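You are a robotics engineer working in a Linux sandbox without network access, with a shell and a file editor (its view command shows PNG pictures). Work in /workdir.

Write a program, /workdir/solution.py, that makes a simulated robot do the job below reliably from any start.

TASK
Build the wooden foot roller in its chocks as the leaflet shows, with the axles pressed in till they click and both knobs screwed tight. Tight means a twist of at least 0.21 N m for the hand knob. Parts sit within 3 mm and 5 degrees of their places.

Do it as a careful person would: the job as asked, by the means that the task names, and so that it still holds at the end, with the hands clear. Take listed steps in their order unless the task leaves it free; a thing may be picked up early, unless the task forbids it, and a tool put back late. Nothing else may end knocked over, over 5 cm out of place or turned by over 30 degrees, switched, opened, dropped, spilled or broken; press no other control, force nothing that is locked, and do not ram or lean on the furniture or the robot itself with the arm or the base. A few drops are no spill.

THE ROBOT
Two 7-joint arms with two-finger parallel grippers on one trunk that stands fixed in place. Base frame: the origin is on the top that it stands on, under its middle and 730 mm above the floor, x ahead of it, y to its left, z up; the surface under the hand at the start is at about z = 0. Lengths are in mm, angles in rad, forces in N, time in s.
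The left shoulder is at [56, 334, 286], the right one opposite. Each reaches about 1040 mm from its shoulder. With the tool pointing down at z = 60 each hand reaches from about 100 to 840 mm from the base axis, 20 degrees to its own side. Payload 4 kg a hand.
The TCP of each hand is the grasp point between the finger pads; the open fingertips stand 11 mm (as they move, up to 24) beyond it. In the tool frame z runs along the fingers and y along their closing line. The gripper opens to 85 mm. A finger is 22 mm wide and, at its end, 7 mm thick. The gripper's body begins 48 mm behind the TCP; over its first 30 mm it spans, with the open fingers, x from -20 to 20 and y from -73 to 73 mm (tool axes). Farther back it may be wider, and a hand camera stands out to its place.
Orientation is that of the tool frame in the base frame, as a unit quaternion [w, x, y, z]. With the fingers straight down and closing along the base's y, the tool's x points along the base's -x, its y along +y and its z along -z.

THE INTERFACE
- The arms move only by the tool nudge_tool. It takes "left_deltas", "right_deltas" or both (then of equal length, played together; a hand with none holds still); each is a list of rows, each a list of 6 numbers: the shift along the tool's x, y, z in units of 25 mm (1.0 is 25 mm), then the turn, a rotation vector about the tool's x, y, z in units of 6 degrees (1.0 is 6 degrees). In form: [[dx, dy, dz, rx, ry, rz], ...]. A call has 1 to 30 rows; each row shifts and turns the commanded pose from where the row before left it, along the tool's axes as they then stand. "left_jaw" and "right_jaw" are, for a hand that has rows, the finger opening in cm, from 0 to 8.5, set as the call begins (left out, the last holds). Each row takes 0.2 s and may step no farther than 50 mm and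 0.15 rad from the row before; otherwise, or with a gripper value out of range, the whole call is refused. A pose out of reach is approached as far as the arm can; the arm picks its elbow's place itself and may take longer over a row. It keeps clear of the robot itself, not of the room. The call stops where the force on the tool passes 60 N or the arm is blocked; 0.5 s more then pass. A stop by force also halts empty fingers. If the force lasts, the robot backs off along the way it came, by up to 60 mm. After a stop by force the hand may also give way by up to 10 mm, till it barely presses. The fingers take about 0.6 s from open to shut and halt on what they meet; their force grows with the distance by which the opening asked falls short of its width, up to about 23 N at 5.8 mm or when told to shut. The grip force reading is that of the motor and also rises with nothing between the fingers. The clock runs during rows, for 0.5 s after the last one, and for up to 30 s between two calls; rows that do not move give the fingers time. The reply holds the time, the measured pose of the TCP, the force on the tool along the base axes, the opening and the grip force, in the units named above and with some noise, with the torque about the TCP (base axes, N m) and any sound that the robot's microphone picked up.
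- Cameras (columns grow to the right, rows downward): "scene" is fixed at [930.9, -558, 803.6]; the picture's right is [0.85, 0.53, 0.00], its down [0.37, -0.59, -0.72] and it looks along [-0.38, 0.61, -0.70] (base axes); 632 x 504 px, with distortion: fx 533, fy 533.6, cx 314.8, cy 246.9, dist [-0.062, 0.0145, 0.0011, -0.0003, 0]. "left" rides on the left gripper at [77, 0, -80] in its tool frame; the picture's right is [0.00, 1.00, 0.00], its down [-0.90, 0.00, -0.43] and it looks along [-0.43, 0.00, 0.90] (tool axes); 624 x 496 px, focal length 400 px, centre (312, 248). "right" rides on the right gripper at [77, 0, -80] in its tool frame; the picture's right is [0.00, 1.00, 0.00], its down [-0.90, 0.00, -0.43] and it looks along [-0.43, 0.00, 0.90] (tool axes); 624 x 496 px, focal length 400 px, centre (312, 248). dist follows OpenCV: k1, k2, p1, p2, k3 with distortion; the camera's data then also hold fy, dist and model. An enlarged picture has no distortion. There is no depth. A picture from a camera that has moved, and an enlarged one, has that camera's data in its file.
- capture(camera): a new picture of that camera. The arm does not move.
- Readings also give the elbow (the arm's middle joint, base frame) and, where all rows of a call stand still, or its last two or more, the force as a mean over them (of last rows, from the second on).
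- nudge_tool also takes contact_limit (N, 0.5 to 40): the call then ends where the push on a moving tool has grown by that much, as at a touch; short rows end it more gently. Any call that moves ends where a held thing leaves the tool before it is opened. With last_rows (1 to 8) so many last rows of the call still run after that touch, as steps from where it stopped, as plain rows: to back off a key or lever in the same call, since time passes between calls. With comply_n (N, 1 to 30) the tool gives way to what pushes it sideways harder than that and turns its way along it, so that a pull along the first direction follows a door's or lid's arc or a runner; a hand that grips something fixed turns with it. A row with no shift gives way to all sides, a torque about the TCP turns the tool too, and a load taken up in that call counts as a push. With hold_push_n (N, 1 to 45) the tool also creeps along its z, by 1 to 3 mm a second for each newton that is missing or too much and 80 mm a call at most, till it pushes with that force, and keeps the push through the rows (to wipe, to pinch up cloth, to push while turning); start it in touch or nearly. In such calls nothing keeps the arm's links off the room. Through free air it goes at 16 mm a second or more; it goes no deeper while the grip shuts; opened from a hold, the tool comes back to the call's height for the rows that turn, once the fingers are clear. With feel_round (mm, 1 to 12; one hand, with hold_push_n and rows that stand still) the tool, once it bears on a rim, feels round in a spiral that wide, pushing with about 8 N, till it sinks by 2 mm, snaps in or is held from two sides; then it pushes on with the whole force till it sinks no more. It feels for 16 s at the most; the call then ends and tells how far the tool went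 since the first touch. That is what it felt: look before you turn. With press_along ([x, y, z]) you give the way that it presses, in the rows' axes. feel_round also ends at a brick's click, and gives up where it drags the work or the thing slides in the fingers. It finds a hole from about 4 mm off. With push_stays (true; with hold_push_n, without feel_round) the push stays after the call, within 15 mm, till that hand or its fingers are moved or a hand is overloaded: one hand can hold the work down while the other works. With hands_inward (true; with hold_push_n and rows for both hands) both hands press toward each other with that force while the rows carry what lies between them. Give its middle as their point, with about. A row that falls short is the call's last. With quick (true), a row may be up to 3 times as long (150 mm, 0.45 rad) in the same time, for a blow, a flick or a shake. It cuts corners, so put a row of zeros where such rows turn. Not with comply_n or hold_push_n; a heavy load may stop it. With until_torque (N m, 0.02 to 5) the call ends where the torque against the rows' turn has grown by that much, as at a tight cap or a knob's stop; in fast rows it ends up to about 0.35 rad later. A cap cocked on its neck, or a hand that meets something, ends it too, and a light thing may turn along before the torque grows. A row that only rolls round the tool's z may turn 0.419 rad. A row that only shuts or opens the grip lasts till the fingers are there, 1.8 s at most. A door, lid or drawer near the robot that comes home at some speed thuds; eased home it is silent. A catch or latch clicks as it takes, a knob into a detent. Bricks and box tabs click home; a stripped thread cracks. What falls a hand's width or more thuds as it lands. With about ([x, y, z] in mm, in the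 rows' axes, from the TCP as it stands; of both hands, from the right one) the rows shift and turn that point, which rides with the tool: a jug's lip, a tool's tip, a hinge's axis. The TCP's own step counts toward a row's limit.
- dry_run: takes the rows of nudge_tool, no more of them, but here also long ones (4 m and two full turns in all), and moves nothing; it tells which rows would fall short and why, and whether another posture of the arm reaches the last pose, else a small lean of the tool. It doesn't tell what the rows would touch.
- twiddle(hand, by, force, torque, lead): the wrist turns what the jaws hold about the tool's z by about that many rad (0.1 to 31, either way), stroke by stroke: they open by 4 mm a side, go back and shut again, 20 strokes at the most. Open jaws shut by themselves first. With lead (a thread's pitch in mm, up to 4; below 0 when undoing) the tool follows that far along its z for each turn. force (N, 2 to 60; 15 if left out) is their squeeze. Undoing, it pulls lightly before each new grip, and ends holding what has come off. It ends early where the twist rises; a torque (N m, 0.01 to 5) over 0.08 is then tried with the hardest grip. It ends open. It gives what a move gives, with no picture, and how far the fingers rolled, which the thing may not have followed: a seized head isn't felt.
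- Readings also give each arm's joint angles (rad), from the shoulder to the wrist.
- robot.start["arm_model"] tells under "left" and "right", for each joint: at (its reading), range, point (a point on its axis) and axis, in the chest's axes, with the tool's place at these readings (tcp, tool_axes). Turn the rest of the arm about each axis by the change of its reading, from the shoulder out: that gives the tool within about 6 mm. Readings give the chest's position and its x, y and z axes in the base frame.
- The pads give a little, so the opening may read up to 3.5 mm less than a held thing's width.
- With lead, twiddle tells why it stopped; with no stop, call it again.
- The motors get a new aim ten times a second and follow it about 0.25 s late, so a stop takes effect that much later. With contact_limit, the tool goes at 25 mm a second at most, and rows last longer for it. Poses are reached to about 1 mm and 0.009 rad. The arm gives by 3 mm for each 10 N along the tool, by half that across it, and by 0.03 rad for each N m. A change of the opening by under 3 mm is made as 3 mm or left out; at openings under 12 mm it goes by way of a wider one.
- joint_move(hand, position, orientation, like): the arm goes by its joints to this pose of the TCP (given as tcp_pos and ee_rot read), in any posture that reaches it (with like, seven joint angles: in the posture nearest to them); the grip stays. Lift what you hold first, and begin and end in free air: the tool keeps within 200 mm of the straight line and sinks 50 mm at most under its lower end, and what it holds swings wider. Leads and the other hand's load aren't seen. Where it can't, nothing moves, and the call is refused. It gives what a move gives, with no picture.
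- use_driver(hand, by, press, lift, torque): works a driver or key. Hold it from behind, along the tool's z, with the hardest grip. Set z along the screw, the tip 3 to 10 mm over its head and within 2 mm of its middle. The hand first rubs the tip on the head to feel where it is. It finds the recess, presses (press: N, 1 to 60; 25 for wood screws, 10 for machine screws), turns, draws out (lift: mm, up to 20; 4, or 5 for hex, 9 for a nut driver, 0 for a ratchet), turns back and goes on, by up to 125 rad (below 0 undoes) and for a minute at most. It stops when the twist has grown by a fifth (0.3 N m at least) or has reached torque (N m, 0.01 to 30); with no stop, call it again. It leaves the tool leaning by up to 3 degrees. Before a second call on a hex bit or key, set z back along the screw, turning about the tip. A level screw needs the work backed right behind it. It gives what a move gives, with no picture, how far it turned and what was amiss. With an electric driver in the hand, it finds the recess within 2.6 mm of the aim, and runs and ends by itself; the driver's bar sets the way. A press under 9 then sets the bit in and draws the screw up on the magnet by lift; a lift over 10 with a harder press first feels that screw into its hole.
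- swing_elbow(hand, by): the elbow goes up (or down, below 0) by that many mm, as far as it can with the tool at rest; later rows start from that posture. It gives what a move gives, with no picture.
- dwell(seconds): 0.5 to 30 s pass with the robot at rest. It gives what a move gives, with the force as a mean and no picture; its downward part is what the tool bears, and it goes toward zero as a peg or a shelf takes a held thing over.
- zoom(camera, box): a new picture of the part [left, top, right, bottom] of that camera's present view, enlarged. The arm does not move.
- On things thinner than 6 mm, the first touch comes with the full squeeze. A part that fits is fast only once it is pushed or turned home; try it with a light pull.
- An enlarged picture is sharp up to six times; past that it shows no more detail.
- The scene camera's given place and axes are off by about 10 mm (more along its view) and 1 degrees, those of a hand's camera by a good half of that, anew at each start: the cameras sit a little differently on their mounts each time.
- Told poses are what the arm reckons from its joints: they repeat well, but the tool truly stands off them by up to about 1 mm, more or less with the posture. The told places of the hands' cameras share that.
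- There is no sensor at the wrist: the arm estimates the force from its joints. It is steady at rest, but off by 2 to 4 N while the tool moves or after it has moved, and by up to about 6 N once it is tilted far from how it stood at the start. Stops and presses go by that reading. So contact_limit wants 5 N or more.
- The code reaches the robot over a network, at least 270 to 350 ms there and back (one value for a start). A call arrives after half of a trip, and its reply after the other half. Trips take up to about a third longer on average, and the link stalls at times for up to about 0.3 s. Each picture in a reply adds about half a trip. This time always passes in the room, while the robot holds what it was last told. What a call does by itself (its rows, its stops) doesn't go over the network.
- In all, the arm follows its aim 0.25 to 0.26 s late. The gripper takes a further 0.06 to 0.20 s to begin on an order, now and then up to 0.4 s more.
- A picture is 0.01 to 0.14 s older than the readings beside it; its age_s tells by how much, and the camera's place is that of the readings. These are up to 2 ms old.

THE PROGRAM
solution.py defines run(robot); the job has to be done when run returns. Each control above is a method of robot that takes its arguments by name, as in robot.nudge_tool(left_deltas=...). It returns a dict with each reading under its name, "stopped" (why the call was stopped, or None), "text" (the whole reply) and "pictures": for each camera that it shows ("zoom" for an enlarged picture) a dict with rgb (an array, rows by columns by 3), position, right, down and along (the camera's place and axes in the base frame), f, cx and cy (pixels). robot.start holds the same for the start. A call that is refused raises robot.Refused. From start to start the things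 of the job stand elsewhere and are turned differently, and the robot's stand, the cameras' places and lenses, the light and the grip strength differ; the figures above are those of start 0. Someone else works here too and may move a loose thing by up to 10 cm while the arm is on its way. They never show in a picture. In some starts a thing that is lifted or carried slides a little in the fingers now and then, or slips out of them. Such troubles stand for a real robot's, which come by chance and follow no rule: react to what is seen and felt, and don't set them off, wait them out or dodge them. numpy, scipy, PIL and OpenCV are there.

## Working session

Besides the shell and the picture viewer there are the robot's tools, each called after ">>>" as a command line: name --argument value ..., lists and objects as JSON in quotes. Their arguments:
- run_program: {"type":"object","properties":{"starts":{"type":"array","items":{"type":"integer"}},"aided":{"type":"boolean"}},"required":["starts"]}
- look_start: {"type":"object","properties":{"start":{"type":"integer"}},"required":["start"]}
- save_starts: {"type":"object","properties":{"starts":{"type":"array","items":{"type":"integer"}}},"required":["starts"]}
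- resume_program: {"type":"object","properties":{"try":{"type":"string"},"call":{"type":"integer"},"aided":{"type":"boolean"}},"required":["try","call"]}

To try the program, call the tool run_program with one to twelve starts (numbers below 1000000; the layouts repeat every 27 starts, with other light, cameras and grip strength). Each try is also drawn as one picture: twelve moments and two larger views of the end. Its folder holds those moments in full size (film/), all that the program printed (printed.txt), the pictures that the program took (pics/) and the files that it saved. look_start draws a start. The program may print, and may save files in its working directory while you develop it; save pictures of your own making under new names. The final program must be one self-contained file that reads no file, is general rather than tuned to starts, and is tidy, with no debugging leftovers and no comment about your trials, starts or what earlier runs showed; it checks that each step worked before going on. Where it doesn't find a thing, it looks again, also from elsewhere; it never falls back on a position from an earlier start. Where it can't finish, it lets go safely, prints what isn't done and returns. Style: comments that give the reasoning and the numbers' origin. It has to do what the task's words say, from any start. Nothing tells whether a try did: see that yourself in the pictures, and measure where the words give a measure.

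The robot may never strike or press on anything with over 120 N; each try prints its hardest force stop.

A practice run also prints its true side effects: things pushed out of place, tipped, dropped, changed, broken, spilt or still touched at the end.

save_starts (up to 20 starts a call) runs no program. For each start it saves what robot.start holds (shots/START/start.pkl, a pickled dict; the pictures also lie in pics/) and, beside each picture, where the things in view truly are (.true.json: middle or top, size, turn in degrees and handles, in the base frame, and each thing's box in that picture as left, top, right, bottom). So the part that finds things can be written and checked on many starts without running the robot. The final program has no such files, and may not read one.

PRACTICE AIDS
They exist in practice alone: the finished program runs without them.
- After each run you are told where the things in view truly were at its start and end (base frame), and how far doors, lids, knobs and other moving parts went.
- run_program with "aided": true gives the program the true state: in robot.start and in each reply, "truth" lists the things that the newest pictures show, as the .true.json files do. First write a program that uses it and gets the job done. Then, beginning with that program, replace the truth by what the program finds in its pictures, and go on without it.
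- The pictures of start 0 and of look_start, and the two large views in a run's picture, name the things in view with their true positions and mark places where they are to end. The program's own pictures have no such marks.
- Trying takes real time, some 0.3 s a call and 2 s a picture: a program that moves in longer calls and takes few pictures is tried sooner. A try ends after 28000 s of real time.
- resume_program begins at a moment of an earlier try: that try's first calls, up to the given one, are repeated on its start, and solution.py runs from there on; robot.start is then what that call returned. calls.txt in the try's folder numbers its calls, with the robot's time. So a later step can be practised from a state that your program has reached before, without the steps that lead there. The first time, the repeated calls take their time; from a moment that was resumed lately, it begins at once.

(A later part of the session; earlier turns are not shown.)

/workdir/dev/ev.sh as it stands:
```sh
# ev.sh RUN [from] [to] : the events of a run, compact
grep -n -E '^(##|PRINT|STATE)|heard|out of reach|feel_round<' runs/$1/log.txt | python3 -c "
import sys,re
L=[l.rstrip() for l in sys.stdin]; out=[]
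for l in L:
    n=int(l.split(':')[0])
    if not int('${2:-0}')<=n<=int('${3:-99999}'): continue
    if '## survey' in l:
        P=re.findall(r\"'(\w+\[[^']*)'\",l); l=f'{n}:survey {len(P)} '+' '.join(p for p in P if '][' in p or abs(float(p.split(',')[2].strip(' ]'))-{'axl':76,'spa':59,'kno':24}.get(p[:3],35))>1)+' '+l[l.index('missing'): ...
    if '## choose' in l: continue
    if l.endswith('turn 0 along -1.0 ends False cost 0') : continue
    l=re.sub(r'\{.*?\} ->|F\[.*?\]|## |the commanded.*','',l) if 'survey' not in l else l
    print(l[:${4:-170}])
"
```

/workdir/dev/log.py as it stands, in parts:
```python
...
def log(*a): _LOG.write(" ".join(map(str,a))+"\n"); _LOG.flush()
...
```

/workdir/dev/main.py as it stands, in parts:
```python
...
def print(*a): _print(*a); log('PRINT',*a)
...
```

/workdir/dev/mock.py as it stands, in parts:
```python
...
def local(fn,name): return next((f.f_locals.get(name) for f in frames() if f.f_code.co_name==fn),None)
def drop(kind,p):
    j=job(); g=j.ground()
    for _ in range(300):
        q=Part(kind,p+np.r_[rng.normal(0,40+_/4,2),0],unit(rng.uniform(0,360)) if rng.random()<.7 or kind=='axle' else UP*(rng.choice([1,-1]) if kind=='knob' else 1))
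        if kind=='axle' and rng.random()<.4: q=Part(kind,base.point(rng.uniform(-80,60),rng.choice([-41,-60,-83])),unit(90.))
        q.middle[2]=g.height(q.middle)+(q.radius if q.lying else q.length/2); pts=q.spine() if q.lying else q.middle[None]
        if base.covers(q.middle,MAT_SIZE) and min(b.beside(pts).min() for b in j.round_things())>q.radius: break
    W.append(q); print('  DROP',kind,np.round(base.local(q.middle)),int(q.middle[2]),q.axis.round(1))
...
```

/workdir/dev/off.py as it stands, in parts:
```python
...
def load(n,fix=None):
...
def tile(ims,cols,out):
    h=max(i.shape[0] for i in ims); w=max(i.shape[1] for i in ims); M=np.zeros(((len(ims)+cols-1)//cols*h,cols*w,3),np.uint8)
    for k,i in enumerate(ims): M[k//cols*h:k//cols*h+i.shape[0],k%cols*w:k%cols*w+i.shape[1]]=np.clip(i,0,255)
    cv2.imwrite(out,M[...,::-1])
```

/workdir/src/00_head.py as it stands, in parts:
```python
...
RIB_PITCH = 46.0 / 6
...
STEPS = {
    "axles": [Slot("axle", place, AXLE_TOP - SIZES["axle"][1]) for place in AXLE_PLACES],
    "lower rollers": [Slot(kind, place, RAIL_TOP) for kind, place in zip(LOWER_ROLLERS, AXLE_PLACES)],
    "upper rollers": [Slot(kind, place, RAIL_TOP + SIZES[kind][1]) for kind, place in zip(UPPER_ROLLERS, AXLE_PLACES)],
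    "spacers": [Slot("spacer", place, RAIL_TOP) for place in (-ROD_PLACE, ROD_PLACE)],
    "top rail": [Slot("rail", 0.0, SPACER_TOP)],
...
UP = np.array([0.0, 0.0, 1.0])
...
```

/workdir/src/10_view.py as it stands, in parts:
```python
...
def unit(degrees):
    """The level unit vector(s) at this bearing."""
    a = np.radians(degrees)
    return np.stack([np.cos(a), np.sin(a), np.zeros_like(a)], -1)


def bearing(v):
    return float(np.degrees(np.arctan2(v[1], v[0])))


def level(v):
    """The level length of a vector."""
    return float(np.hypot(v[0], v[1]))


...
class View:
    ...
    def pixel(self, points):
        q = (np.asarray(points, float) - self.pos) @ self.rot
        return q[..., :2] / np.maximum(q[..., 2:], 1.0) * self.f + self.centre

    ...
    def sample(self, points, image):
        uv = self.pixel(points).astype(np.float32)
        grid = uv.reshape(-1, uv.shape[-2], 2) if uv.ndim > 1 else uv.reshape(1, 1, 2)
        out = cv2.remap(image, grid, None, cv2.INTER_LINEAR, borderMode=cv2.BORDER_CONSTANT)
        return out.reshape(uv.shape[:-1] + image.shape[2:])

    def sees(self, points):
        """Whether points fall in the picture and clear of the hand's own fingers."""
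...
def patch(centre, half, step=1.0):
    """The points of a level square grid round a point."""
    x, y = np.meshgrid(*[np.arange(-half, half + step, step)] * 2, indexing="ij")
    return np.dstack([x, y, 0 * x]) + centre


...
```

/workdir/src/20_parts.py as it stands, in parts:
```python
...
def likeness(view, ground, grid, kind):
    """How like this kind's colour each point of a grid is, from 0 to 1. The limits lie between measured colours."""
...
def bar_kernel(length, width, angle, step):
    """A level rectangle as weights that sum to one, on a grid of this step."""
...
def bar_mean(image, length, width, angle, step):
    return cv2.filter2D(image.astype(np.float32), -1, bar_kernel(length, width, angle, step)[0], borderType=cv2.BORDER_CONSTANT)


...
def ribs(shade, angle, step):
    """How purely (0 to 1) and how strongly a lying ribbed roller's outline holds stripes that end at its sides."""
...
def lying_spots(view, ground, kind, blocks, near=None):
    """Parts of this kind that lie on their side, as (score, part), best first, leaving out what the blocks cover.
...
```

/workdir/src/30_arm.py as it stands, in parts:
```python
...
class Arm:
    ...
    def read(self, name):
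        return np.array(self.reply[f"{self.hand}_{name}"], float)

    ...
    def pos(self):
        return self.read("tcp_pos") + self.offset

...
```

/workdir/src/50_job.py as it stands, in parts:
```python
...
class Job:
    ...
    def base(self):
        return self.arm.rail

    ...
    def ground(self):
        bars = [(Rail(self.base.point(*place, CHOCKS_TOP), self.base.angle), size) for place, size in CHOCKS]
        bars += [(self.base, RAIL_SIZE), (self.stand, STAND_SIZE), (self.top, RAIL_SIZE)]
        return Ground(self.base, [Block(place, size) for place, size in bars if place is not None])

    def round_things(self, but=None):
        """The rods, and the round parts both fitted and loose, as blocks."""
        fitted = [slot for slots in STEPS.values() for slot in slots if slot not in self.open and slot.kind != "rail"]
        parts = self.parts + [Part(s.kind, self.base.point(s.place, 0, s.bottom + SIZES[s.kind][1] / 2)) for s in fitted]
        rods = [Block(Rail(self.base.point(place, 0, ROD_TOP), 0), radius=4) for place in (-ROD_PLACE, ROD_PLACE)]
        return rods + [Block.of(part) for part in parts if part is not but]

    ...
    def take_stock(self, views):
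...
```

```bash
cd /workdir; bash dev/ev.sh 029_start88 0 99999 220 | grep -v 'taps\|heard' | cut -c1-220 | sed -n 1,110p
```

```text
92:survey 19 ribbed[372.1, -96.8, 28.0][1.0, 0.0, 0.0] missing {}
97:sight axle[436.8, -464.3, 76.0]
104:take True right yaw -90 tilt 0 turn 0 along -1.0 ends False cost 25 load [ 0.7 -0.  14.6]
121:sight axle[436.5, -418.6, 76.0]
128:take True right yaw -90 tilt 0 turn 0 along -1.0 ends False cost 25 load [-0.2  0.  14.3]
145:sight axle[436.3, -372.5, 76.0]
152:take True right yaw -90 tilt 0 turn 0 along -1.0 ends False cost 25 load [-1.9 -0.  14.3]
167:sight axle[436.2, -328.6, 76.0]
174:take True right yaw -90 tilt 0 turn 0 along -1.0 ends False cost 25 load [-1.  0. 16.]
179:STATE INJECT axle f=0.77 [('ribbed', [-278, -198], 15, 90)]
180:PRINT Setback: injected axle.
248:survey 16 axle[556.5, 25.2, 16.0][0.26, 0.97, 0.0] ribbed[578.4, -519.0, 16.0][1.0, 0.0, 0.0] missing {}
252:sight axle[550.6, 18.8, 32.0][0.26, 0.97, 0.0]
253:take False right yaw -105 tilt 0 turn 0 along -40 ends False cost inf load None
258:sight axle[553.7, 19.3, 32.0][0.26, 0.97, 0.0]
259:take False left yaw 75 tilt 20 turn 0 along 40 ends False cost 59 load None
262:sight axle[553.6, 18.8, 32.0][0.26, 0.97, 0.0]
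270:take True left yaw 255 tilt 0 turn 0 along -30 ends False cost 90 load [29.6  0.  22.5]
276:put_down axle[625.2, -52.2, 16.0][0.34, -0.94, -0.0]
283:sight axle[436.3, -284.0, 76.0]
290:take True right yaw -90 tilt 0 turn 0 along -1.0 ends False cost 25 load [-0.   0.  14.7]
305:sight axle[622.9, -52.3, 16.0][0.34, -0.94, -0.0]
311:PRINT Setback: a part slipped out of the right hand.
380:survey 15 axle[629.4, -50.9, 16.0][-0.31, 0.95, 0.0] ribbed[576.8, -518.6, 16.0][1.0, 0.0, 0.0] missing {}
385:sight axle[628.4, -50.1, 16.0][0.34, -0.94, -0.0]
386:take False right yaw -250 tilt 20 turn 0 along 0 ends False cost 5 load None
392:sight axle[628.4, -50.1, 16.0][0.34, -0.94, -0.0]
400:PRINT Setback: the fingers shut to 0 mm where 8 were expected.
468:survey 15 axle[338.8, 12.1, 4.0][-0.03, 1.0, 0.0] ribbed[343.7, 81.2, 16.0][1.0, 0.0, 0.0] missing {}
474:PRINT Setback: the ribbed part is not where it was seen.
541:survey 15 axle[630.7, -25.5, 16.0][-0.38, 0.92, 0.0] ribbed[356.2, 27.1, 16.0][0.0, 1.0, 0.0] missing {}
546:sight axle[636.9, -47.2, 16.0][0.34, -0.94, -0.0]
547:take False right yaw 110 tilt 0 turn 0 along -50 ends False cost 1 load None
553:sight axle[636.8, -47.0, 16.0][0.34, -0.94, -0.0]
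562:take True right yaw -70 tilt 0 turn 0 along -40 ends False cost 58 load [-40.6   0.   21.8]
588:sight studded[456.9, 242.8, 35.0]
594:take True left yaw 90 tilt 0 turn 0 along -5.0 ends False cost 25 load [-0.3 -0.  12. ]
606:sight ribbed[575.0, 198.8, 35.0]
612:take True left yaw 90 tilt 0 turn 0 along -5.0 ends False cost 25 load [-1.   0.  10.7]
624:sight waisted[552.9, 308.1, 35.0]
630:take True left yaw 50 tilt 0 turn 0 along -5.0 ends False cost 26 load [-0.5  0.  10.5]
635:STATE INJECT roller f=0.07 [('ribbed', [-278, -201], 15, 90)]
636:PRINT Setback: injected roller.
705:survey 12 ribbed[578.2, -518.3, 16.0][1.0, 0.0, 0.0] missing {}
710:sight ribbed[562.2, -355.1, 35.0]
716:take True right yaw -90 tilt 0 turn 0 along -5.0 ends False cost 25 load [ 0.5  0.  10.5]
728:sight studded[445.8, -229.7, 35.0]
734:take True right yaw -90 tilt 0 turn 0 along -5.0 ends False cost 25 load [ 0.7 -0.   9.8]
746:sight waisted[388.5, -285.3, 35.0]
752:take True right yaw -180 tilt 0 turn 0 along -5.0 ends False cost 39 load [ 0.5  0.  11. ]
764:sight studded[457.1, 128.7, 35.0]
770:take True right yaw -90 tilt 0 turn 0 along -5.0 ends False cost 25 load [-0.2 -0.  10.1]
783:sight waisted[552.6, 277.3, 35.0]
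789:take True left yaw 110 tilt 0 turn 0 along -5.0 ends False cost 26 load [-0.7 -0.  10.6]
801:sight ribbed[628.3, 145.9, 35.0]
807:take True left yaw 90 tilt 0 turn 0 along -5.0 ends False cost 25 load [ 0.2 -0.  12.5]
819:sight studded[597.3, -127.7, 35.0]
825:take True left yaw 170 tilt 0 turn 0 along -5.0 ends False cost 47 load [ 0.4  0.  11.4]
835:1449.7 r travel<take<g   [624.7, -518.3, 208.5] y-1.7  gap 85.1 ['right hand out of reach, approached as far as the arm can: row 13 (row 13: joint 6, 7 at its end (1 is at the shoulder); short by 5.0 mm and 0.017 rad
838:PRINT Setback: the ribbed part is not where it was seen.
842:1457.5 r rise<go_home<let_go   -> [624.4, -518.2, 209.2] y-1.2  gap 85.1 ['right hand out of reach, approached as far as the arm can: row 1 (row 1: joint 6, 7 at its end (1 is at the shoulder); short by 22.0 mm and 0
906:survey 5 ribbed[439.7, -252.1, 28.0][0.0, 1.0, 0.0] missing {}
910:PRINT Setback: the ribbed part is not where it was seen.
977:survey 5 ribbed[375.8, 24.6, 28.0][1.0, 0.0, 0.0] missing {}
981:PRINT Setback: the ribbed part is not where it was seen.
1048:survey 5 ribbed[300.3, 41.4, 16.0][0.17, 0.98, 0.0] missing {}
1053:PRINT Setback: the ribbed part is not where it was seen.
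1120:survey 5 ribbed[457.7, -552.0, 16.0][0.0, 1.0, 0.0] missing {}
1125:PRINT Setback: the ribbed part is not where it was seen.
1192:survey 5 ribbed[578.5, -519.1, 16.0][1.0, 0.0, 0.0] missing {}
1197:PRINT Setback: the ribbed part is not where it was seen.
1264:survey 5 ribbed[313.6, -551.8, 16.0][0.87, 0.5, 0.0] missing {}
1269:PRINT Setback: the ribbed part is not where it was seen.
1336:survey 5 ribbed[297.0, 41.1, 16.0][0.17, 0.98, 0.0] missing {}
1338:PRINT Setback: there is no room to take the ribbed part.
1405:survey 5 ribbed[457.7, -550.8, 16.0][0.0, 1.0, 0.0] missing {}
1410:PRINT Setback: the ribbed part is not where it was seen.
1477:survey 5 ribbed[297.8, 43.3, 16.0][0.0, 1.0, 0.0] missing {}
1482:PRINT Setback: the ribbed part is not where it was seen.
1549:survey 5 ribbed[315.1, -467.6, 16.0][0.0, 1.0, 0.0] missing {}
1554:PRINT Setback: the ribbed part is not where it was seen.
1621:survey 5 ribbed[292.9, 38.6, 16.0][0.17, 0.98, 0.0] missing {}
1623:PRINT Setback: there is no room to take the ribbed part.
1690:survey 5 ribbed[369.3, -95.3, 28.0][1.0, 0.0, 0.0] missing {}
1694:PRINT Setback: the ribbed part is not where it was seen.
1761:survey 5 ribbed[299.3, 69.8, 16.0][0.34, 0.94, 0.0] missing {}
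1763:PRINT Setback: there is no room to take the ribbed part.
1830:survey 5 ribbed[313.5, -550.4, 16.0][0.77, 0.64, 0.0] missing {}
1835:PRINT Setback: the ribbed part is not where it was seen.
1840:PRINT Not finished, as fifteen tries in a row have fitted nothing. Not done: upper rollers, spacers, top rail, knobs.
```

View /workdir/runs/029_start88/film.png

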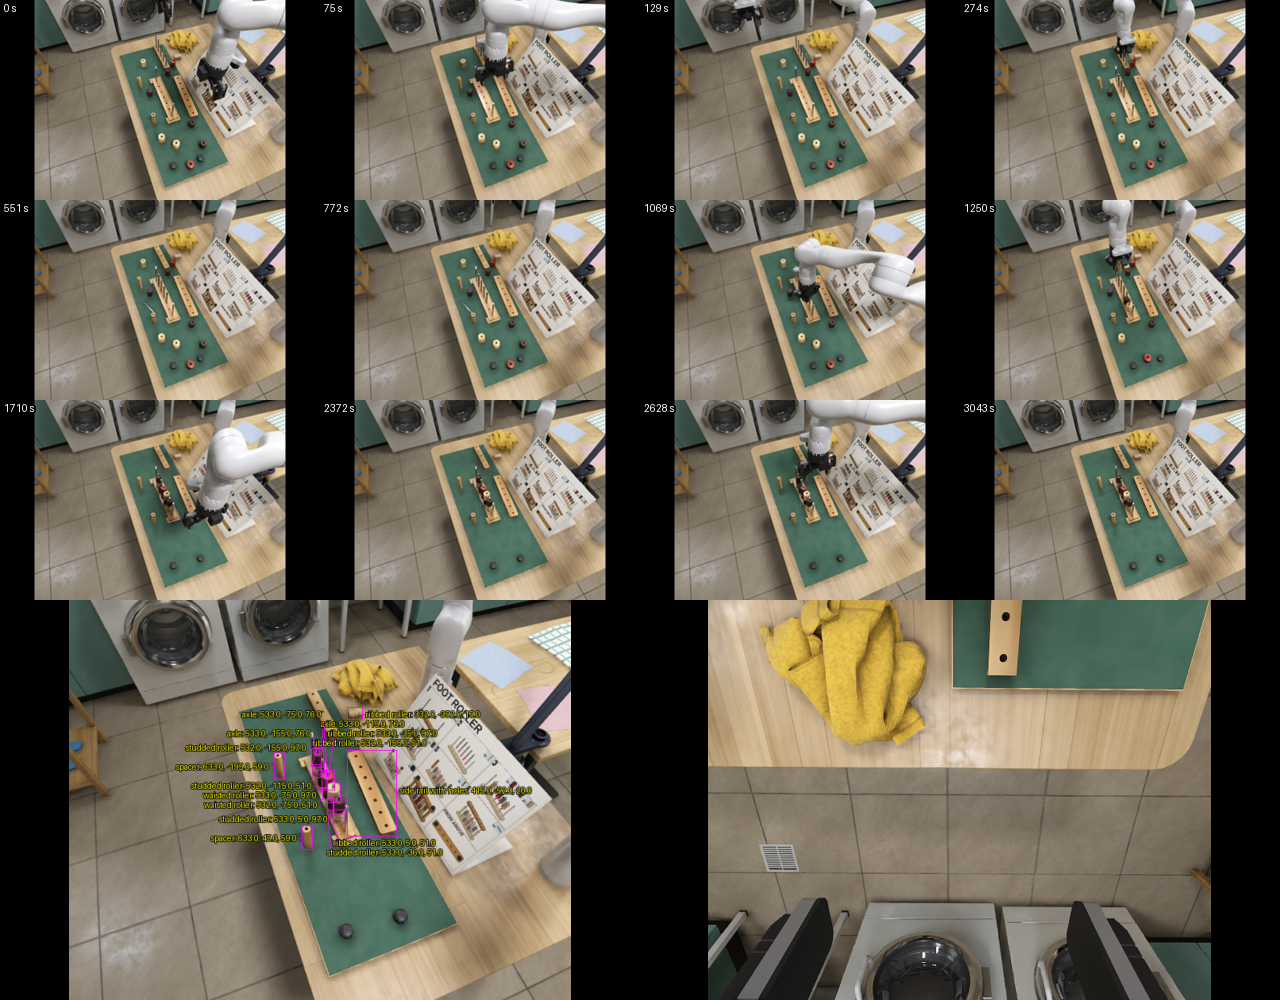

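```bash
cd /workdir; cat dev/off.py; cat > tmp/a88.py <<'E'
import sys; sys.path.insert(0,'dev')
from off import *
import re
L=open('runs/029_start88/log.txt').read().split('\n')
names=[re.search(r'PIC (v\d+)',l).group(1) for l in L[:92] if 'PIC' in l and 'survey' in l]
print(names)
P=np.array([332,-352,15.])
tiles=[]
for n in names:
    v=load('runs/029_start88/'+n)
    uv=v.pixel(P)
    if v.sees(P[None])[0]:
        u,w=uv.astype(int); im=np.pad(v.rgb,((80,80),(80,80),(0,0)))[w:w+160,u:u+160]
        tiles.append(cv2.resize(im.astype(np.uint8),None,fx=2,fy=2,interpolation=cv2.INTER_CUBIC)); print(n,uv.round(),v.pos.round(),v.light)
from PIL import Image
while len(tiles)%4: tiles.append(tiles[0]*0)
Image.fromarray(np.vstack([np.hstack(tiles[i:i+4]) for i in range(0,len(tiles),4)])).save('tmp/o.png')
E
python3 tmp/a88.py
```

```text
import glob,pickle,sys,os,time
import numpy as np,cv2
for _f in sorted(glob.glob('/workdir/src/*.py')): exec(compile(open(_f).read(),_f,'exec'),globals())
def load(n,fix=None):
    d=pickle.load(open(n+'.pkl','rb')); d['rgb']=cv2.imread(n+'.png')[...,::-1]; h=d['hand']; st=d['state']; rail=None
    if 'fix' in d:
        fx=d['fix']; rail=d['rail'] and Rail(*d['rail'])
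        if rail is None:
            for f in sorted(glob.glob(os.path.dirname(n)+'/v*.pkl')):
                e=pickle.load(open(f,'rb'))
                if e['hand']==h and e['rail']: fx=e['fix']; rail=Rail(*e['rail']); break
    else:
        x=np.load(os.path.dirname(n)+f'/fix_{h[0]}.npy'); fx=x[:6]; rail=Rail(x[6:9],x[9])
    v=View(d,np.array(st[h+'_tcp_pos']),st[h+'_finger_gap'],fx if fix is None else fix); v.truth=d.get('truth'); v.name=n; v.d=d; v.rail=rail; return v
def shot(s,h):
    d=pickle.load(open(f'/workdir/shots/{s}/start.pkl','rb')); return View(d['pictures'][h],np.array(d[h+'_tcp_pos']),d[h+'_finger_gap'],np.zeros(6))
def surveys():
    out={}
    for d in sorted(glob.glob('/workdir/runs/008*')): out[d[-11:]]=[load(f'{d}/{h}{i}') for h in 'lr' for i in range(7)]
    for d in sorted(glob.glob('/workdir/runs/009*')): out[d[-11:]]=[load(f'{d}/v{i:03d}') for i in range(1,21)]
    return out
def truths(vs):
    th={}
    for v in vs:
        for t in v.truth or []: th[(t['name'],tuple(np.round(np.array(t['centre'])/4)))]=t
    return list(th.values())
def tile(ims,cols,out):
    h=max(i.shape[0] for i in ims); w=max(i.shape[1] for i in ims); M=np.zeros(((len(ims)+cols-1)//cols*h,cols*w,3),np.uint8)
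    for k,i in enumerate(ims): M[k//cols*h:k//cols*h+i.shape[0],k%cols*w:k%cols*w+i.shape[1]]=np.clip(i,0,255)
    cv2.imwrite(out,M[...,::-1])
['v013', 'v014', 'v015', 'v016', 'v017', 'v018', 'v019', 'v020', 'v021', 'v022', 'v023', 'v024', 'v025', 'v026', 'v027', 'v028', 'v029', 'v030', 'v031', 'v032', 'v033', 'v034', 'v035', 'v036', 'v037', 'v038', 'v039', 'v040', 'v041', 'v042']
v014 [ 84. 105.] [ 532. -316.  386.] 149.7609405517578
v015 [110. 222.] [ 532. -206.  385.] 152.9954071044922
v016 [131. 313.] [532. -96. 386.] 147.95504760742188
v034 [255. 106.] [ 382. -316.  385.] 132.73583984375
v035 [260. 222.] [ 382. -206.  386.] 137.47592163085938
v036 [264. 314.] [383. -96. 386.] 143.22503662109375
v037 [268. 390.] [384.  14. 386.] 149.58917236328125
v038 [ 39. 377.] [659.  -6. 386.] 159.73924255371094
```

View /workdir/tmp/o.png

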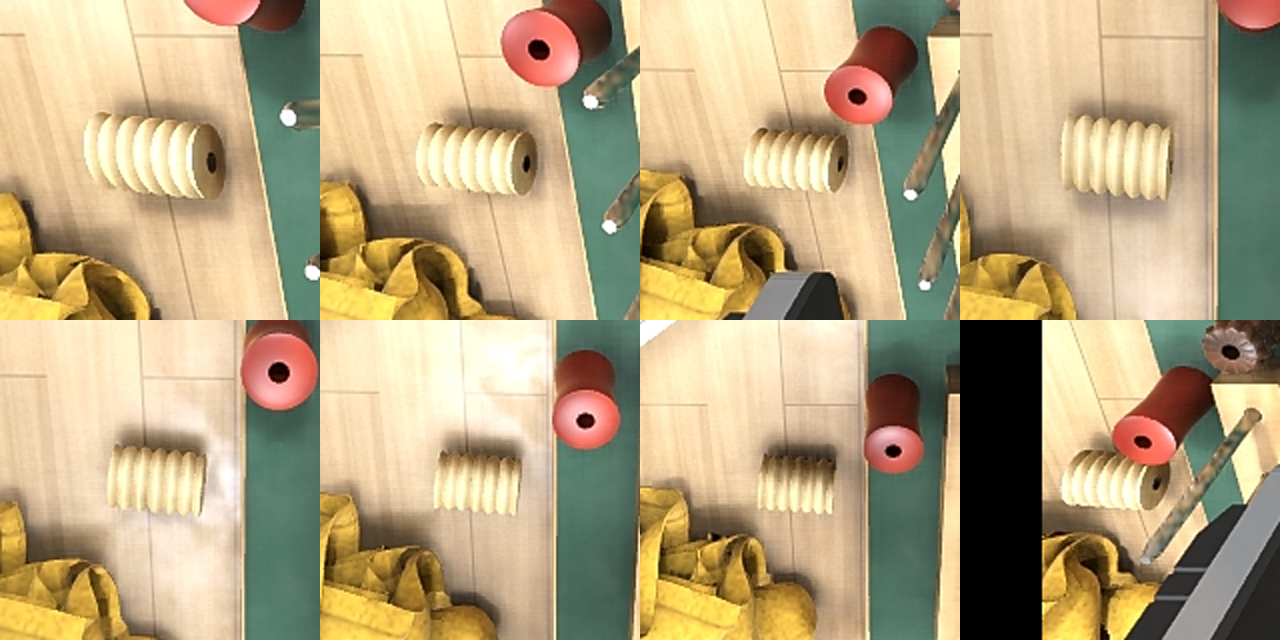

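```bash
cd /workdir; cat > tmp/a88.py <<'E'
import sys; sys.path.insert(0,'dev')
from off import *
P=np.array([332,-352,15.])
vs=[load(f'runs/029_start88/v{i:03d}') for i in range(13,43)]
class J(Job):
    def __init__(s,rail):
        s.arm=type('A',(),{'rail':rail})(); s.open=[slot for slots in STEPS.values() for slot in slots]; s.parts=[]; s.stand=s.top=None; s.emptied=set(); s.failed=[]
j=J(vs[-1].rail); j.take_stock(vs); g=j.ground(); B=j.round_things()
print(j.base.middle,j.base.local(P))
for v in vs:
    sp=lying_spots(v,g,'ribbed',B)
    print(v.name[-4:],v.pos.round(),[(round(s,2),p.middle.round().tolist(),round(bearing(p.axis))) for s,p in sp])
tiles=[]
for i in (1,2,3,21,22,23):
    v=vs[i]; step=1.5
    grid=patch(v.drop(P,28),60,step); shade=np.log(v.sample(grid,v.red)+8)
    R=[ribs(shade,a,step) for a in (0,10,170)]
    c=grid.shape[0]//2
    print(v.name[-4:],[(round(float(p[c-4:c+5,c-4:c+5].max()),2),round(float(s[c,c]),3)) for p,s in R])
    tiles+=[cv2.resize(v.sample(grid,v.rgb),None,fx=2.5,fy=2.5),cv2.resize(np.dstack([255*likeness(v,g,grid,'ribbed')]*3),None,fx=2.5,fy=2.5),cv2.resize(np.dstack([255*R[0][0]]*3),None,fx=2.5,fy=2.5)]
tile(tiles,6,'tmp/o.png')
E
python3 tmp/a88.py
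```

```text
[530.76172809 -74.03688646  28.        ] (np.float64(-278.3599218792457), np.float64(-198.2056279098963))
v013 [ 532. -426.  386.] [(0.56, [315.0, -550.0, 16.0], 40), (0.53, [429.0, -493.0, 28.0], 90), (0.52, [317.0, -462.0, 16.0], 0)]
v014 [ 532. -316.  386.] [(0.54, [315.0, -550.0, 16.0], 40)]
v015 [ 532. -206.  385.] [(0.54, [299.0, -452.0, 16.0], 10)]
v016 [532. -96. 386.] []
v017 [532.  13. 386.] []
v018 [535. 291. 383.] []
v019 [534. 182. 382.] []
v020 [535.  71. 382.] []
v021 [534. -38. 381.] [(0.7, [299.0, 53.0, 16.0], 80)]
v022 [ 535. -149.  381.] [(0.54, [375.0, 13.0, 28.0], 0), (0.53, [369.0, -89.0, 28.0], 0)]
v023 [385. 292. 382.] []
v024 [385. 182. 382.] []
v025 [385.  71. 382.] []
v026 [385. -39. 382.] [(0.61, [313.0, 39.0, 16.0], 80), (0.56, [280.0, 79.0, 16.0], 0)]
v027 [ 384. -148.  381.] [(0.52, [371.0, -91.0, 28.0], 0)]
v028 [607. -86. 382.] []
v029 [648. -12. 382.] []
v030 [682.  78. 382.] []
v031 [703. 181. 382.] []
v032 [705. 291. 382.] []
v033 [ 382. -426.  386.] []
v034 [ 382. -316.  385.] [(0.52, [311.0, -551.0, 16.0], 30)]
v035 [ 382. -206.  386.] []
v036 [383. -96. 386.] [(0.53, [370.0, -97.0, 28.0], 0)]
v037 [384.  14. 386.] [(0.6, [356.0, 33.0, 16.0], 90), (0.54, [372.0, -97.0, 28.0], 0)]
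v038 [659.  -6. 386.] []
v039 [ 688. -101.  386.] []
v040 [ 703. -207.  386.] []
v041 [ 701. -317.  386.] []
v042 [ 681. -421.  386.] [(0.62, [438.0, -587.0, 16.0], 90), (0.51, [716.0, -401.0, 16.0], 90)]
v014 [(0.15, 0.012), (0.14, 0.007), (0.23, 0.017)]
v015 [(0.15, 0.014), (0.12, 0.007), (0.18, 0.015)]
v016 [(0.16, 0.013), (0.15, 0.006), (0.19, 0.015)]
v034 [(0.45, 0.021), (0.3, 0.014), (0.49, 0.019)]
v035 [(0.44, 0.009), (0.16, 0.006), (0.51, 0.013)]
v036 [(0.33, 0.008), (0.12, 0.004), (0.35, 0.011)]
```

View /workdir/tmp/o.png

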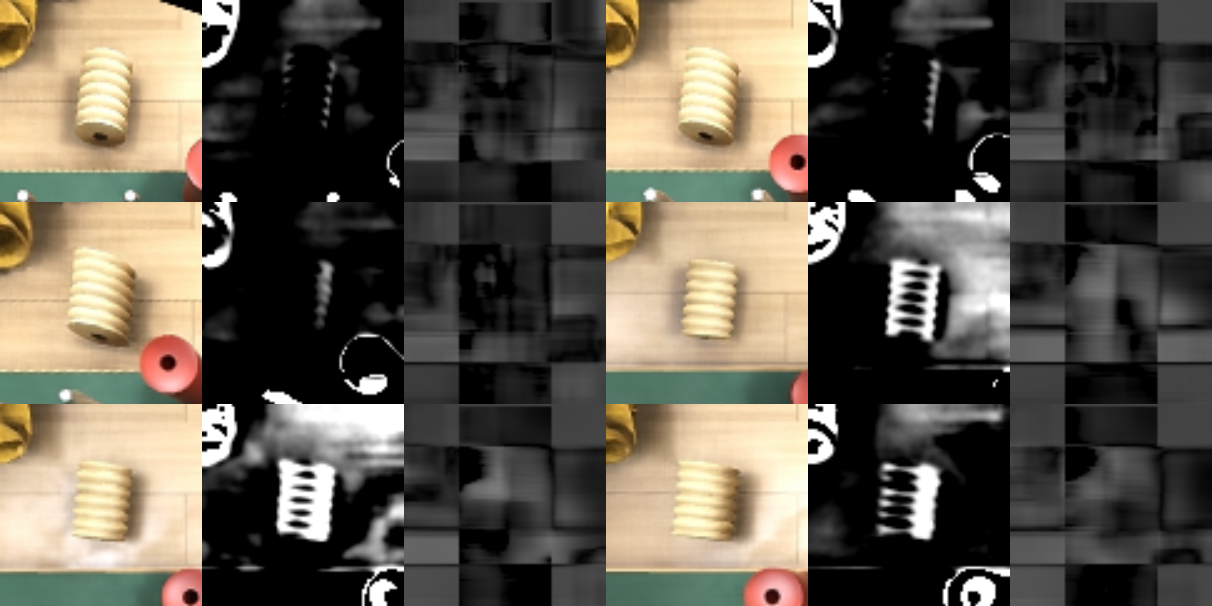

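```bash
cd /workdir; cat > tmp/ds.py <<'E'
import glob,pickle,os,numpy as np,collections
out=[]
for d in sorted(glob.glob('runs/0*')):
    fs=sorted(glob.glob(d+'/v*.pkl'))
    c=collections.Counter()
    for f in fs:
        try: e=pickle.load(open(f,'rb'))
        except Exception: continue
        if 'fix' not in e or not e.get('truth') or e.get('rail') is None: continue
        for t in e['truth']:
            if t['name'].startswith('ribbed') and abs(t.get('tilt',0)-90)<10 and t['centre'][2]<70:
                out.append((f[:-4],e['tag'],t)); c[(tuple(np.round(np.array(t['centre'])/10)*10),)]+=1
    if c: print(d,len(fs),{tuple(int(x) for x in k[0]):v for k,v in c.items()})
pickle.dump(out,open('tmp/ribset.pkl','wb')); print(len(out)); print(out[0])
E
python3 tmp/ds.py; nproc; free -g | head -2; df -h /workdir | tail -1
```

```text
runs/014_start27 114 {(730, 10, 20): 57}
runs/014_start33 117 {(340, -280, 20): 91}
runs/015_start28 82 {(620, 130, 30): 38, (590, -200, 30): 4, (600, -200, 30): 30}
runs/015_start39 81 {(540, 190, 30): 42, (600, 120, 30): 38, (640, -290, 30): 32}
runs/019_start32 453 {(290, -390, 20): 175, (550, -170, 30): 42}
runs/020_start61 222 {(330, -350, 20): 155}
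runs/024_start66 93 {(650, -200, 30): 33}
runs/029_start81 195 {(730, 10, 20): 145}
runs/029_start84 146 {(570, -310, 30): 9}
runs/029_start86 158 {(290, -390, 20): 106}
runs/029_start87 211 {(340, -280, 20): 146}
runs/029_start88 653 {(330, -350, 20): 617}
1760
('runs/014_start27/v013', 'survey', {'name': 'ribbed roller', 'centre': [728.0, 7.0, 15.0], 'size': [32.0, 30.0, 46.0], 'yaw': 90.0, 'tilt': 90, 'foot_top_z': [0.0, 30.0]})
2
               total        used        free      shared  buff/cache   available
Mem:               3           0           3           0           0           3
/dev/vda        252G   17G   65G  21% /
```

```bash
cd /workdir; cat > tmp/ds2.py <<'E'
import sys; sys.path.insert(0,'dev')
from off import *
import collections
S=pickle.load(open('tmp/ribset.pkl','rb'))
G=collections.defaultdict(list)
for n,tag,t in S: G[(n.split('/')[1],tuple(np.round(np.array(t['centre'][:2])/25)))].append((n,tag,t))
tiles=[]
for k,L in G.items():
    good=[]
    for n,tag,t in L[:60]:
        v=load(n); P=np.array(t['centre'])
        if v.sees(P+25*unit(np.arange(0,360,45))).all(): good.append((level(v.pos-P),v,t,tag))
    good.sort(key=lambda g:g[0])
    if len(good)<3: continue
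    print(k,len(good),[round(g[0]) for g in good][:12])
    for g in (good[0],good[min(len(good)-1,5)]):
        _,v,t,tag=g; grid=patch(np.array(t['centre']),40,0.55); im=v.sample(grid,v.rgb)
        tiles+=[im,np.dstack([im[...,0]]*3),np.dstack([im[...,2]]*3)]
tile(tiles,12,'tmp/o.png')
E
python3 tmp/ds2.py
```

```text
('014_start27', (np.float64(29.0), np.float64(0.0))) 5 [89, 108, 180, 201, 210]
('014_start33', (np.float64(13.0), np.float64(-11.0))) 11 [75, 104, 104, 122, 122, 124, 174, 206, 259, 281, 413]
('015_start28', (np.float64(25.0), np.float64(5.0))) 10 [71, 93, 110, 159, 200, 229, 244, 295, 304, 373]
('015_start28', (np.float64(24.0), np.float64(-8.0))) 7 [84, 111, 119, 187, 209, 236, 295]
('015_start39', (np.float64(22.0), np.float64(8.0))) 14 [15, 71, 117, 124, 154, 164, 172, 201, 223, 226, 279, 280]
('015_start39', (np.float64(24.0), np.float64(5.0))) 8 [80, 86, 131, 170, 200, 229, 272, 272]
('015_start39', (np.float64(26.0), np.float64(-12.0))) 8 [94, 126, 168, 182, 208, 271, 308, 312]
('019_start32', (np.float64(12.0), np.float64(-16.0))) 21 [4, 81, 93, 95, 108, 109, 113, 137, 138, 147, 184, 186]
('019_start32', (np.float64(22.0), np.float64(-7.0))) 10 [2, 87, 87, 87, 123, 125, 217, 219, 252, 310]
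('020_start61', (np.float64(13.0), np.float64(-14.0))) 16 [54, 105, 106, 117, 117, 140, 144, 144, 172, 176, 176, 201]
('024_start66', (np.float64(26.0), np.float64(-8.0))) 9 [5, 21, 75, 130, 157, 162, 206, 226, 392]
('029_start81', (np.float64(29.0), np.float64(0.0))) 9 [69, 92, 111, 134, 203, 215, 235, 256, 268]
('029_start86', (np.float64(12.0), np.float64(-16.0))) 21 [10, 73, 95, 96, 100, 106, 107, 132, 132, 150, 166, 166]
('029_start87', (np.float64(13.0), np.float64(-11.0))) 12 [73, 103, 103, 155, 173, 183, 203, 257, 259, 281, 307, 339]
('029_start88', (np.float64(13.0), np.float64(-14.0))) 18 [62, 77, 108, 109, 125, 126, 153, 154, 154, 177, 203, 245]
```

View /workdir/tmp/o.png

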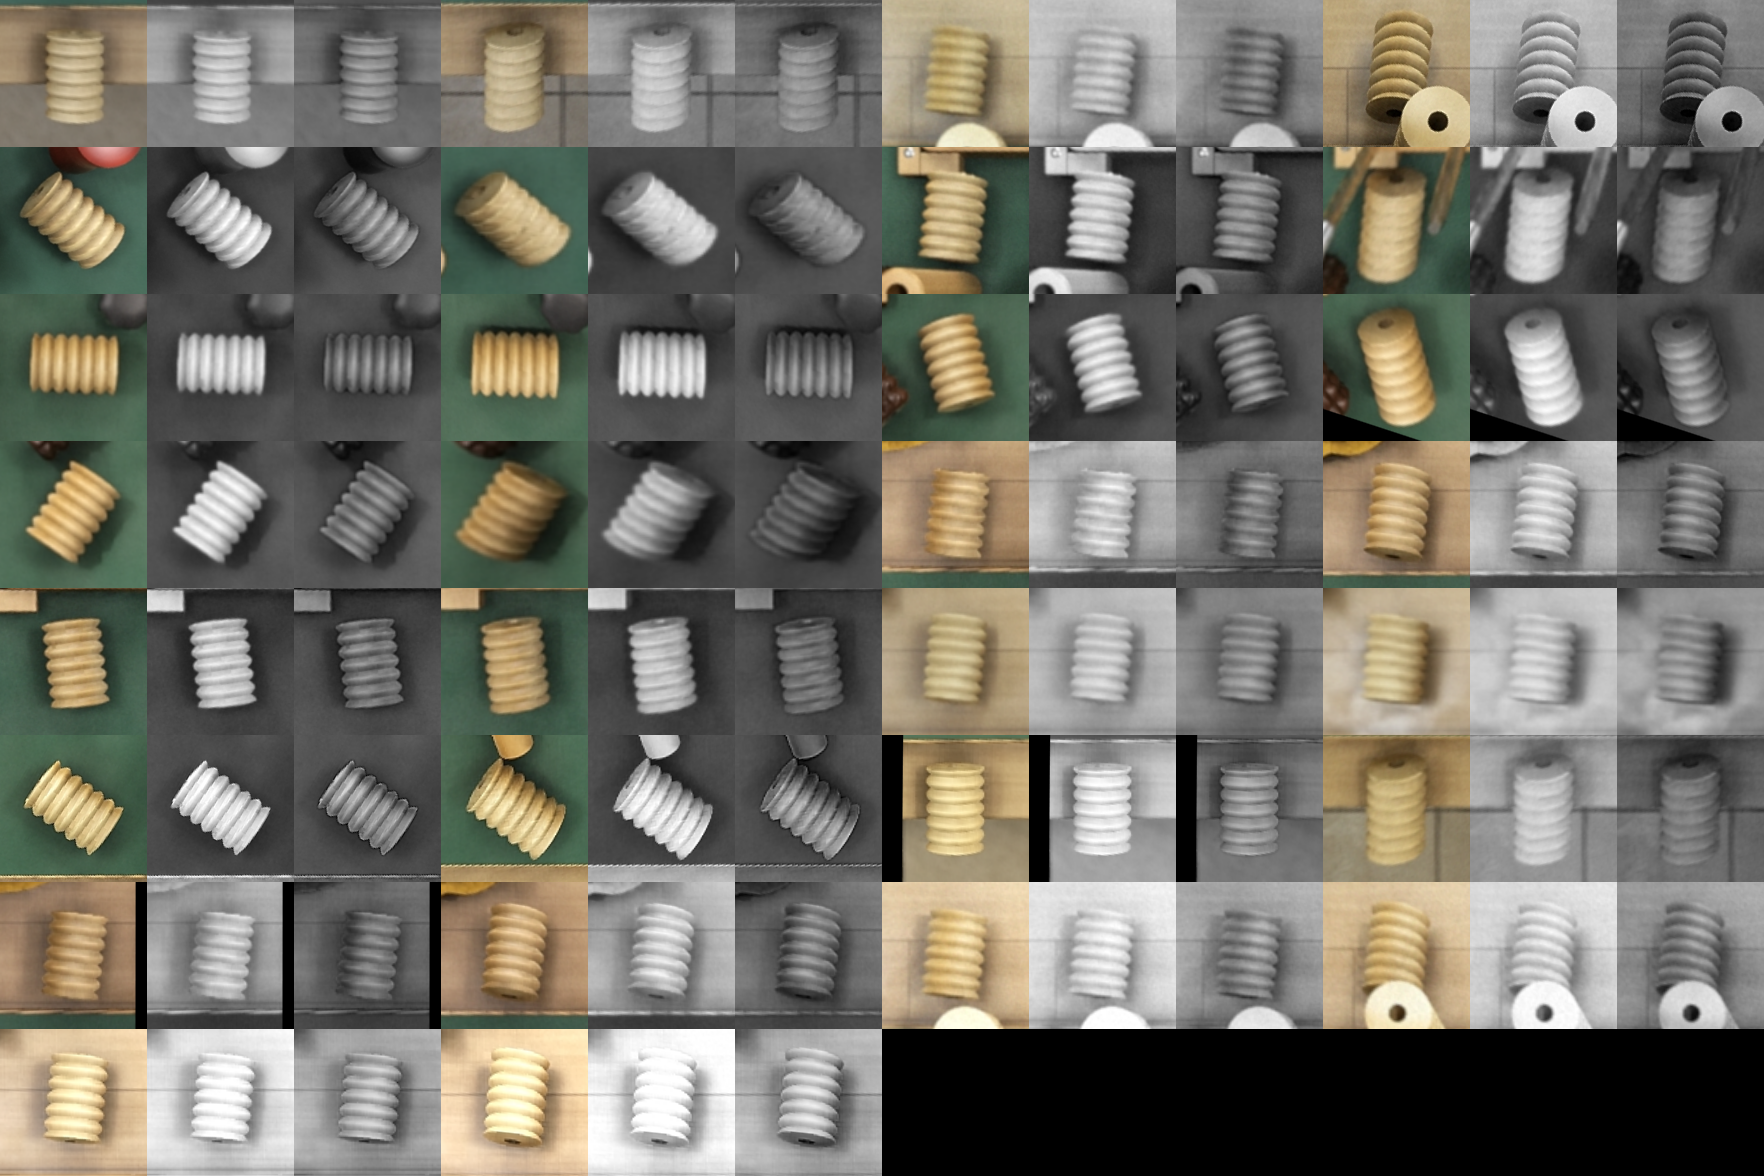

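```bash
cd /workdir; cat > tmp/ds3.py <<'E'
# cache first surveys that hold a lying ribbed roller
import sys; sys.path.insert(0,'dev')
from off import *
import re
class J(Job):
    def __init__(s,rail,open_):
        s.arm=type('A',(),{'rail':rail})(); s.open=open_; s.parts=[]; s.stand=s.top=None; s.emptied=set(); s.failed=[]
ALL=[slot for slots in STEPS.values() for slot in slots]
def survey_sets(run):
    out=[];cur=[]
    for f in sorted(glob.glob(f'runs/{run}/v*.pkl')):
        e=pickle.load(open(f,'rb'))
        if e['tag']=='survey': cur.append(f[:-4])
        elif cur: out.append(cur); cur=[]
    return out+([cur] if cur else [])
if __name__=='__main__':
    for r in '014_start27 014_start33 015_start28 015_start39 019_start32 020_start61 024_start66 029_start81 029_start86 029_start87 029_start88'.split():
        print(r,[(s[0][-3:],len(s)) for s in survey_sets(r)][:8])
E
python3 tmp/ds3.py; ls runs/008_start34 | head -40 | tr '\n' ' '; python3 - <<'E'
import pickle,glob,collections
for r in ('015_start28','015_start39','014_start27'):
    print(r,collections.Counter(pickle.load(open(f,'rb'))['tag'] for f in glob.glob(f'/workdir/runs/{r}/v*.pkl')))
E
```

```text
014_start27 [('013', 30), ('072', 30)]
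014_start33 [('013', 30), ('067', 30)]
015_start28 [('013', 10)]
015_start39 [('013', 10)]
019_start32 [('014', 30), ('050', 30), ('095', 30), ('127', 30), ('159', 30), ('204', 30), ('235', 30), ('267', 30)]
020_start61 [('013', 30), ('055', 30), ('093', 30), ('127', 30), ('170', 10), ('189', 30)]
024_start66 [('013', 10), ('040', 10), ('053', 30)]
029_start81 [('013', 30), ('056', 30), ('091', 30), ('127', 30), ('161', 30)]
029_start86 [('013', 30), ('051', 30), ('089', 30), ('130', 10), ('144', 10)]
029_start87 [('013', 30), ('053', 30), ('091', 30), ('123', 30), ('162', 30), ('200', 10)]
029_start88 [('013', 30), ('051', 30), ('087', 30), ('119', 30), ('150', 30), ('185', 30), ('223', 30), ('254', 30)]
calls.txt film.png fix_l.npy fix_r.npy l0.pkl l0.png l1.pkl l1.png l2.pkl l2.png l3.pkl l3.png l4.pkl l4.png l5.pkl l5.png l6.pkl l6.png log.txt p0_0.pkl p0_0.png p0_1.pkl p0_1.png p0_2.pkl p0_2.png p0_3.pkl p0_3.png p0_4.pkl p0_4.png p1_0.pkl p1_0.png p1_1.pkl p1_1.png p1_2.pkl p1_2.png p1_3.pkl p1_3.png p1_4.pkl p1_4.png p2_0.pkl 015_start28 Counter({'run': 30, 'sight': 25, 'calibrate': 12, 'survey': 10, 'take': 5})
015_start39 Counter({'run': 30, 'sight': 25, 'calibrate': 12, 'survey': 10, 'take': 4})
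014_start27 Counter({'survey': 60, 'sight': 35, 'calibrate': 12, 'take': 5, 'fit_top_rail': 2})
```

```bash
cd /workdir; cat > tmp/rb.py <<'E'
import sys; sys.path.insert(0,'dev'); sys.path.insert(0,'tmp')
from ds3 import *
CASES={'014_start27':(13,(728,7)),'014_start33':(13,(336,-279)),'019_start32':(14,(290,-390)),'020_start61':(13,(332,-352)),'029_start81':(13,(728,7)),'029_start86':(13,(290,-390)),'029_start87':(13,(336,-279)),'029_start88':(13,(332,-352))}
def case(r):
    a,_=CASES[r]; vs=[load(f'runs/{r}/v{i:03d}') for i in range(a,a+30)]
    j=J(vs[-1].rail,list(ALL)); j.take_stock(vs)
    T=[t for v in vs for t in v.truth or [] if t['name'].startswith('ribbed') and t.get('tilt',0)>80][0]
    return vs,j,T
def ribs2(view,grid,angle,step,ch=2,arcs=(-40,-20,0,20,40),L=42):
    img=np.ascontiguousarray(view.rgb[...,ch]) if ch<3 else view.rgb.mean(2)
    ripples=[]
    for a in np.radians(arcs):
        shade=np.log(view.sample(grid+15*(np.sin(a)*unit(angle+90)+np.cos(a)*UP),img)+8)
        ripples.append(shade-bar_mean(shade,RIB_PITCH,step,angle,step))
    window,along=bar_kernel(L,4,angle,step)
    m=np.mean(ripples,0)
    tone=sum(cv2.filter2D(m,-1,(window*w(2*np.pi*along/RIB_PITCH)).astype(np.float32))**2 for w in (np.cos,np.sin))
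    beside=np.minimum(*(ndimage.shift(tone,s*32/step*unit(angle+90)[:2],order=1) for s in (-1,1)))
    power=cv2.filter2D(np.mean(np.square(ripples),0),-1,window)
    return np.sqrt(2*np.maximum(tone-beside,0)/(power+0.015**2)),np.sqrt(tone)
if __name__=='__main__':
  for r in CASES:
    vs,j,T=case(r); P=np.array(T['centre']); print(r,T['centre'],T['yaw'])
    rows=[]
    for v in vs:
        if not v.sees(P+25*unit(np.arange(0,360,45))).all() or level(v.pos-P)>260: continue
        grid=patch(v.drop(P,28),66,1.5); c=grid.shape[0]//2; o=[]
        for f in (lambda a:ribs(np.log(v.sample(grid,v.red)+8),a,1.5),lambda a:ribs(np.log(v.sample(grid,v.rgb[...,2].copy())+8),a,1.5),lambda a:ribs2(v,grid,a,1.5,0),lambda a:ribs2(v,grid,a,1.5,2),lambda a:ribs2(v,grid,a,1.5,2,(-30,0,30),38)):
            o.append(max(f(a)[0][c-3:c+4,c-3:c+4].max() for a in (160,170,0,10,20)))
        print('   ',v.name[-4:],round(level(v.pos-P)),np.round(o,2))
E
time python3 tmp/rb.py
```

```text
014_start27 [728.0, 7.0, 15.0] 90.0
    v017 210 [0.23 0.38 0.33 0.45 0.51]
    v022 201 [0.34 0.4  0.41 0.45 0.51]
    v028 89 [0.56 0.59 0.45 0.49 0.57]
    v038 108 [0.64 0.67 0.54 0.57 0.65]
014_start33 [335.0, -276.0, 15.0] -96.0
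    v015 206 [0.52 0.52 0.65 0.68 0.74]
    v016 259 [0.53 0.54 0.57 0.6  0.67]
    v035 75 [0.63 0.69 0.52 0.56 0.62]
    v036 174 [0.67 0.72 0.51 0.56 0.62]
019_start32 [293.0, -394.0, 15.0] 83.0
    v015 200 [0.37 0.45 0.47 0.53 0.67]
    v035 81 [0.71 0.73 0.59 0.65 0.7 ]
    v036 186 [0.66 0.69 0.54 0.58 0.66]
020_start61 [332.0, -352.0, 15.0] -96.0
    v014 201 [0.39 0.43 0.52 0.54 0.63]
    v015 240 [0.39 0.44 0.51 0.52 0.61]
    v034 54 [0.56 0.58 0.43 0.44 0.52]
    v035 140 [0.64 0.68 0.51 0.55 0.59]
    v036 246 [0.56 0.61 0.46 0.49 0.55]
029_start81 [728.0, 7.0, 15.0] 90.0
    v017 215 [0.16 0.28 0.31 0.39 0.49]
    v022 203 [0.32 0.35 0.36 0.42 0.45]
    v028 92 [0.56 0.59 0.46 0.5  0.58]
    v038 111 [0.55 0.61 0.45 0.51 0.61]
029_start86 [293.0, -394.0, 15.0] 83.0
    v014 200 [0.41 0.46 0.47 0.52 0.68]
    v015 255 [0.46 0.5  0.48 0.49 0.66]
    v034 73 [0.66 0.69 0.51 0.56 0.67]
    v035 176 [0.66 0.69 0.58 0.6  0.64]
029_start87 [335.0, -276.0, 15.0] -96.0
    v015 203 [0.45 0.48 0.56 0.6  0.65]
    v016 257 [0.56 0.59 0.56 0.61 0.7 ]
    v035 73 [0.67 0.75 0.56 0.62 0.67]
    v036 173 [0.69 0.77 0.59 0.65 0.7 ]
029_start88 [332.0, -352.0, 15.0] -96.0
    v014 203 [0.25 0.27 0.41 0.48 0.57]
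    v015 248 [0.2  0.23 0.34 0.51 0.62]
    v034 62 [0.45 0.58 0.4  0.48 0.58]
    v035 154 [0.47 0.68 0.44 0.6  0.7 ]
real	0m41.155s
user	0m40.676s
sys	0m1.414s
```

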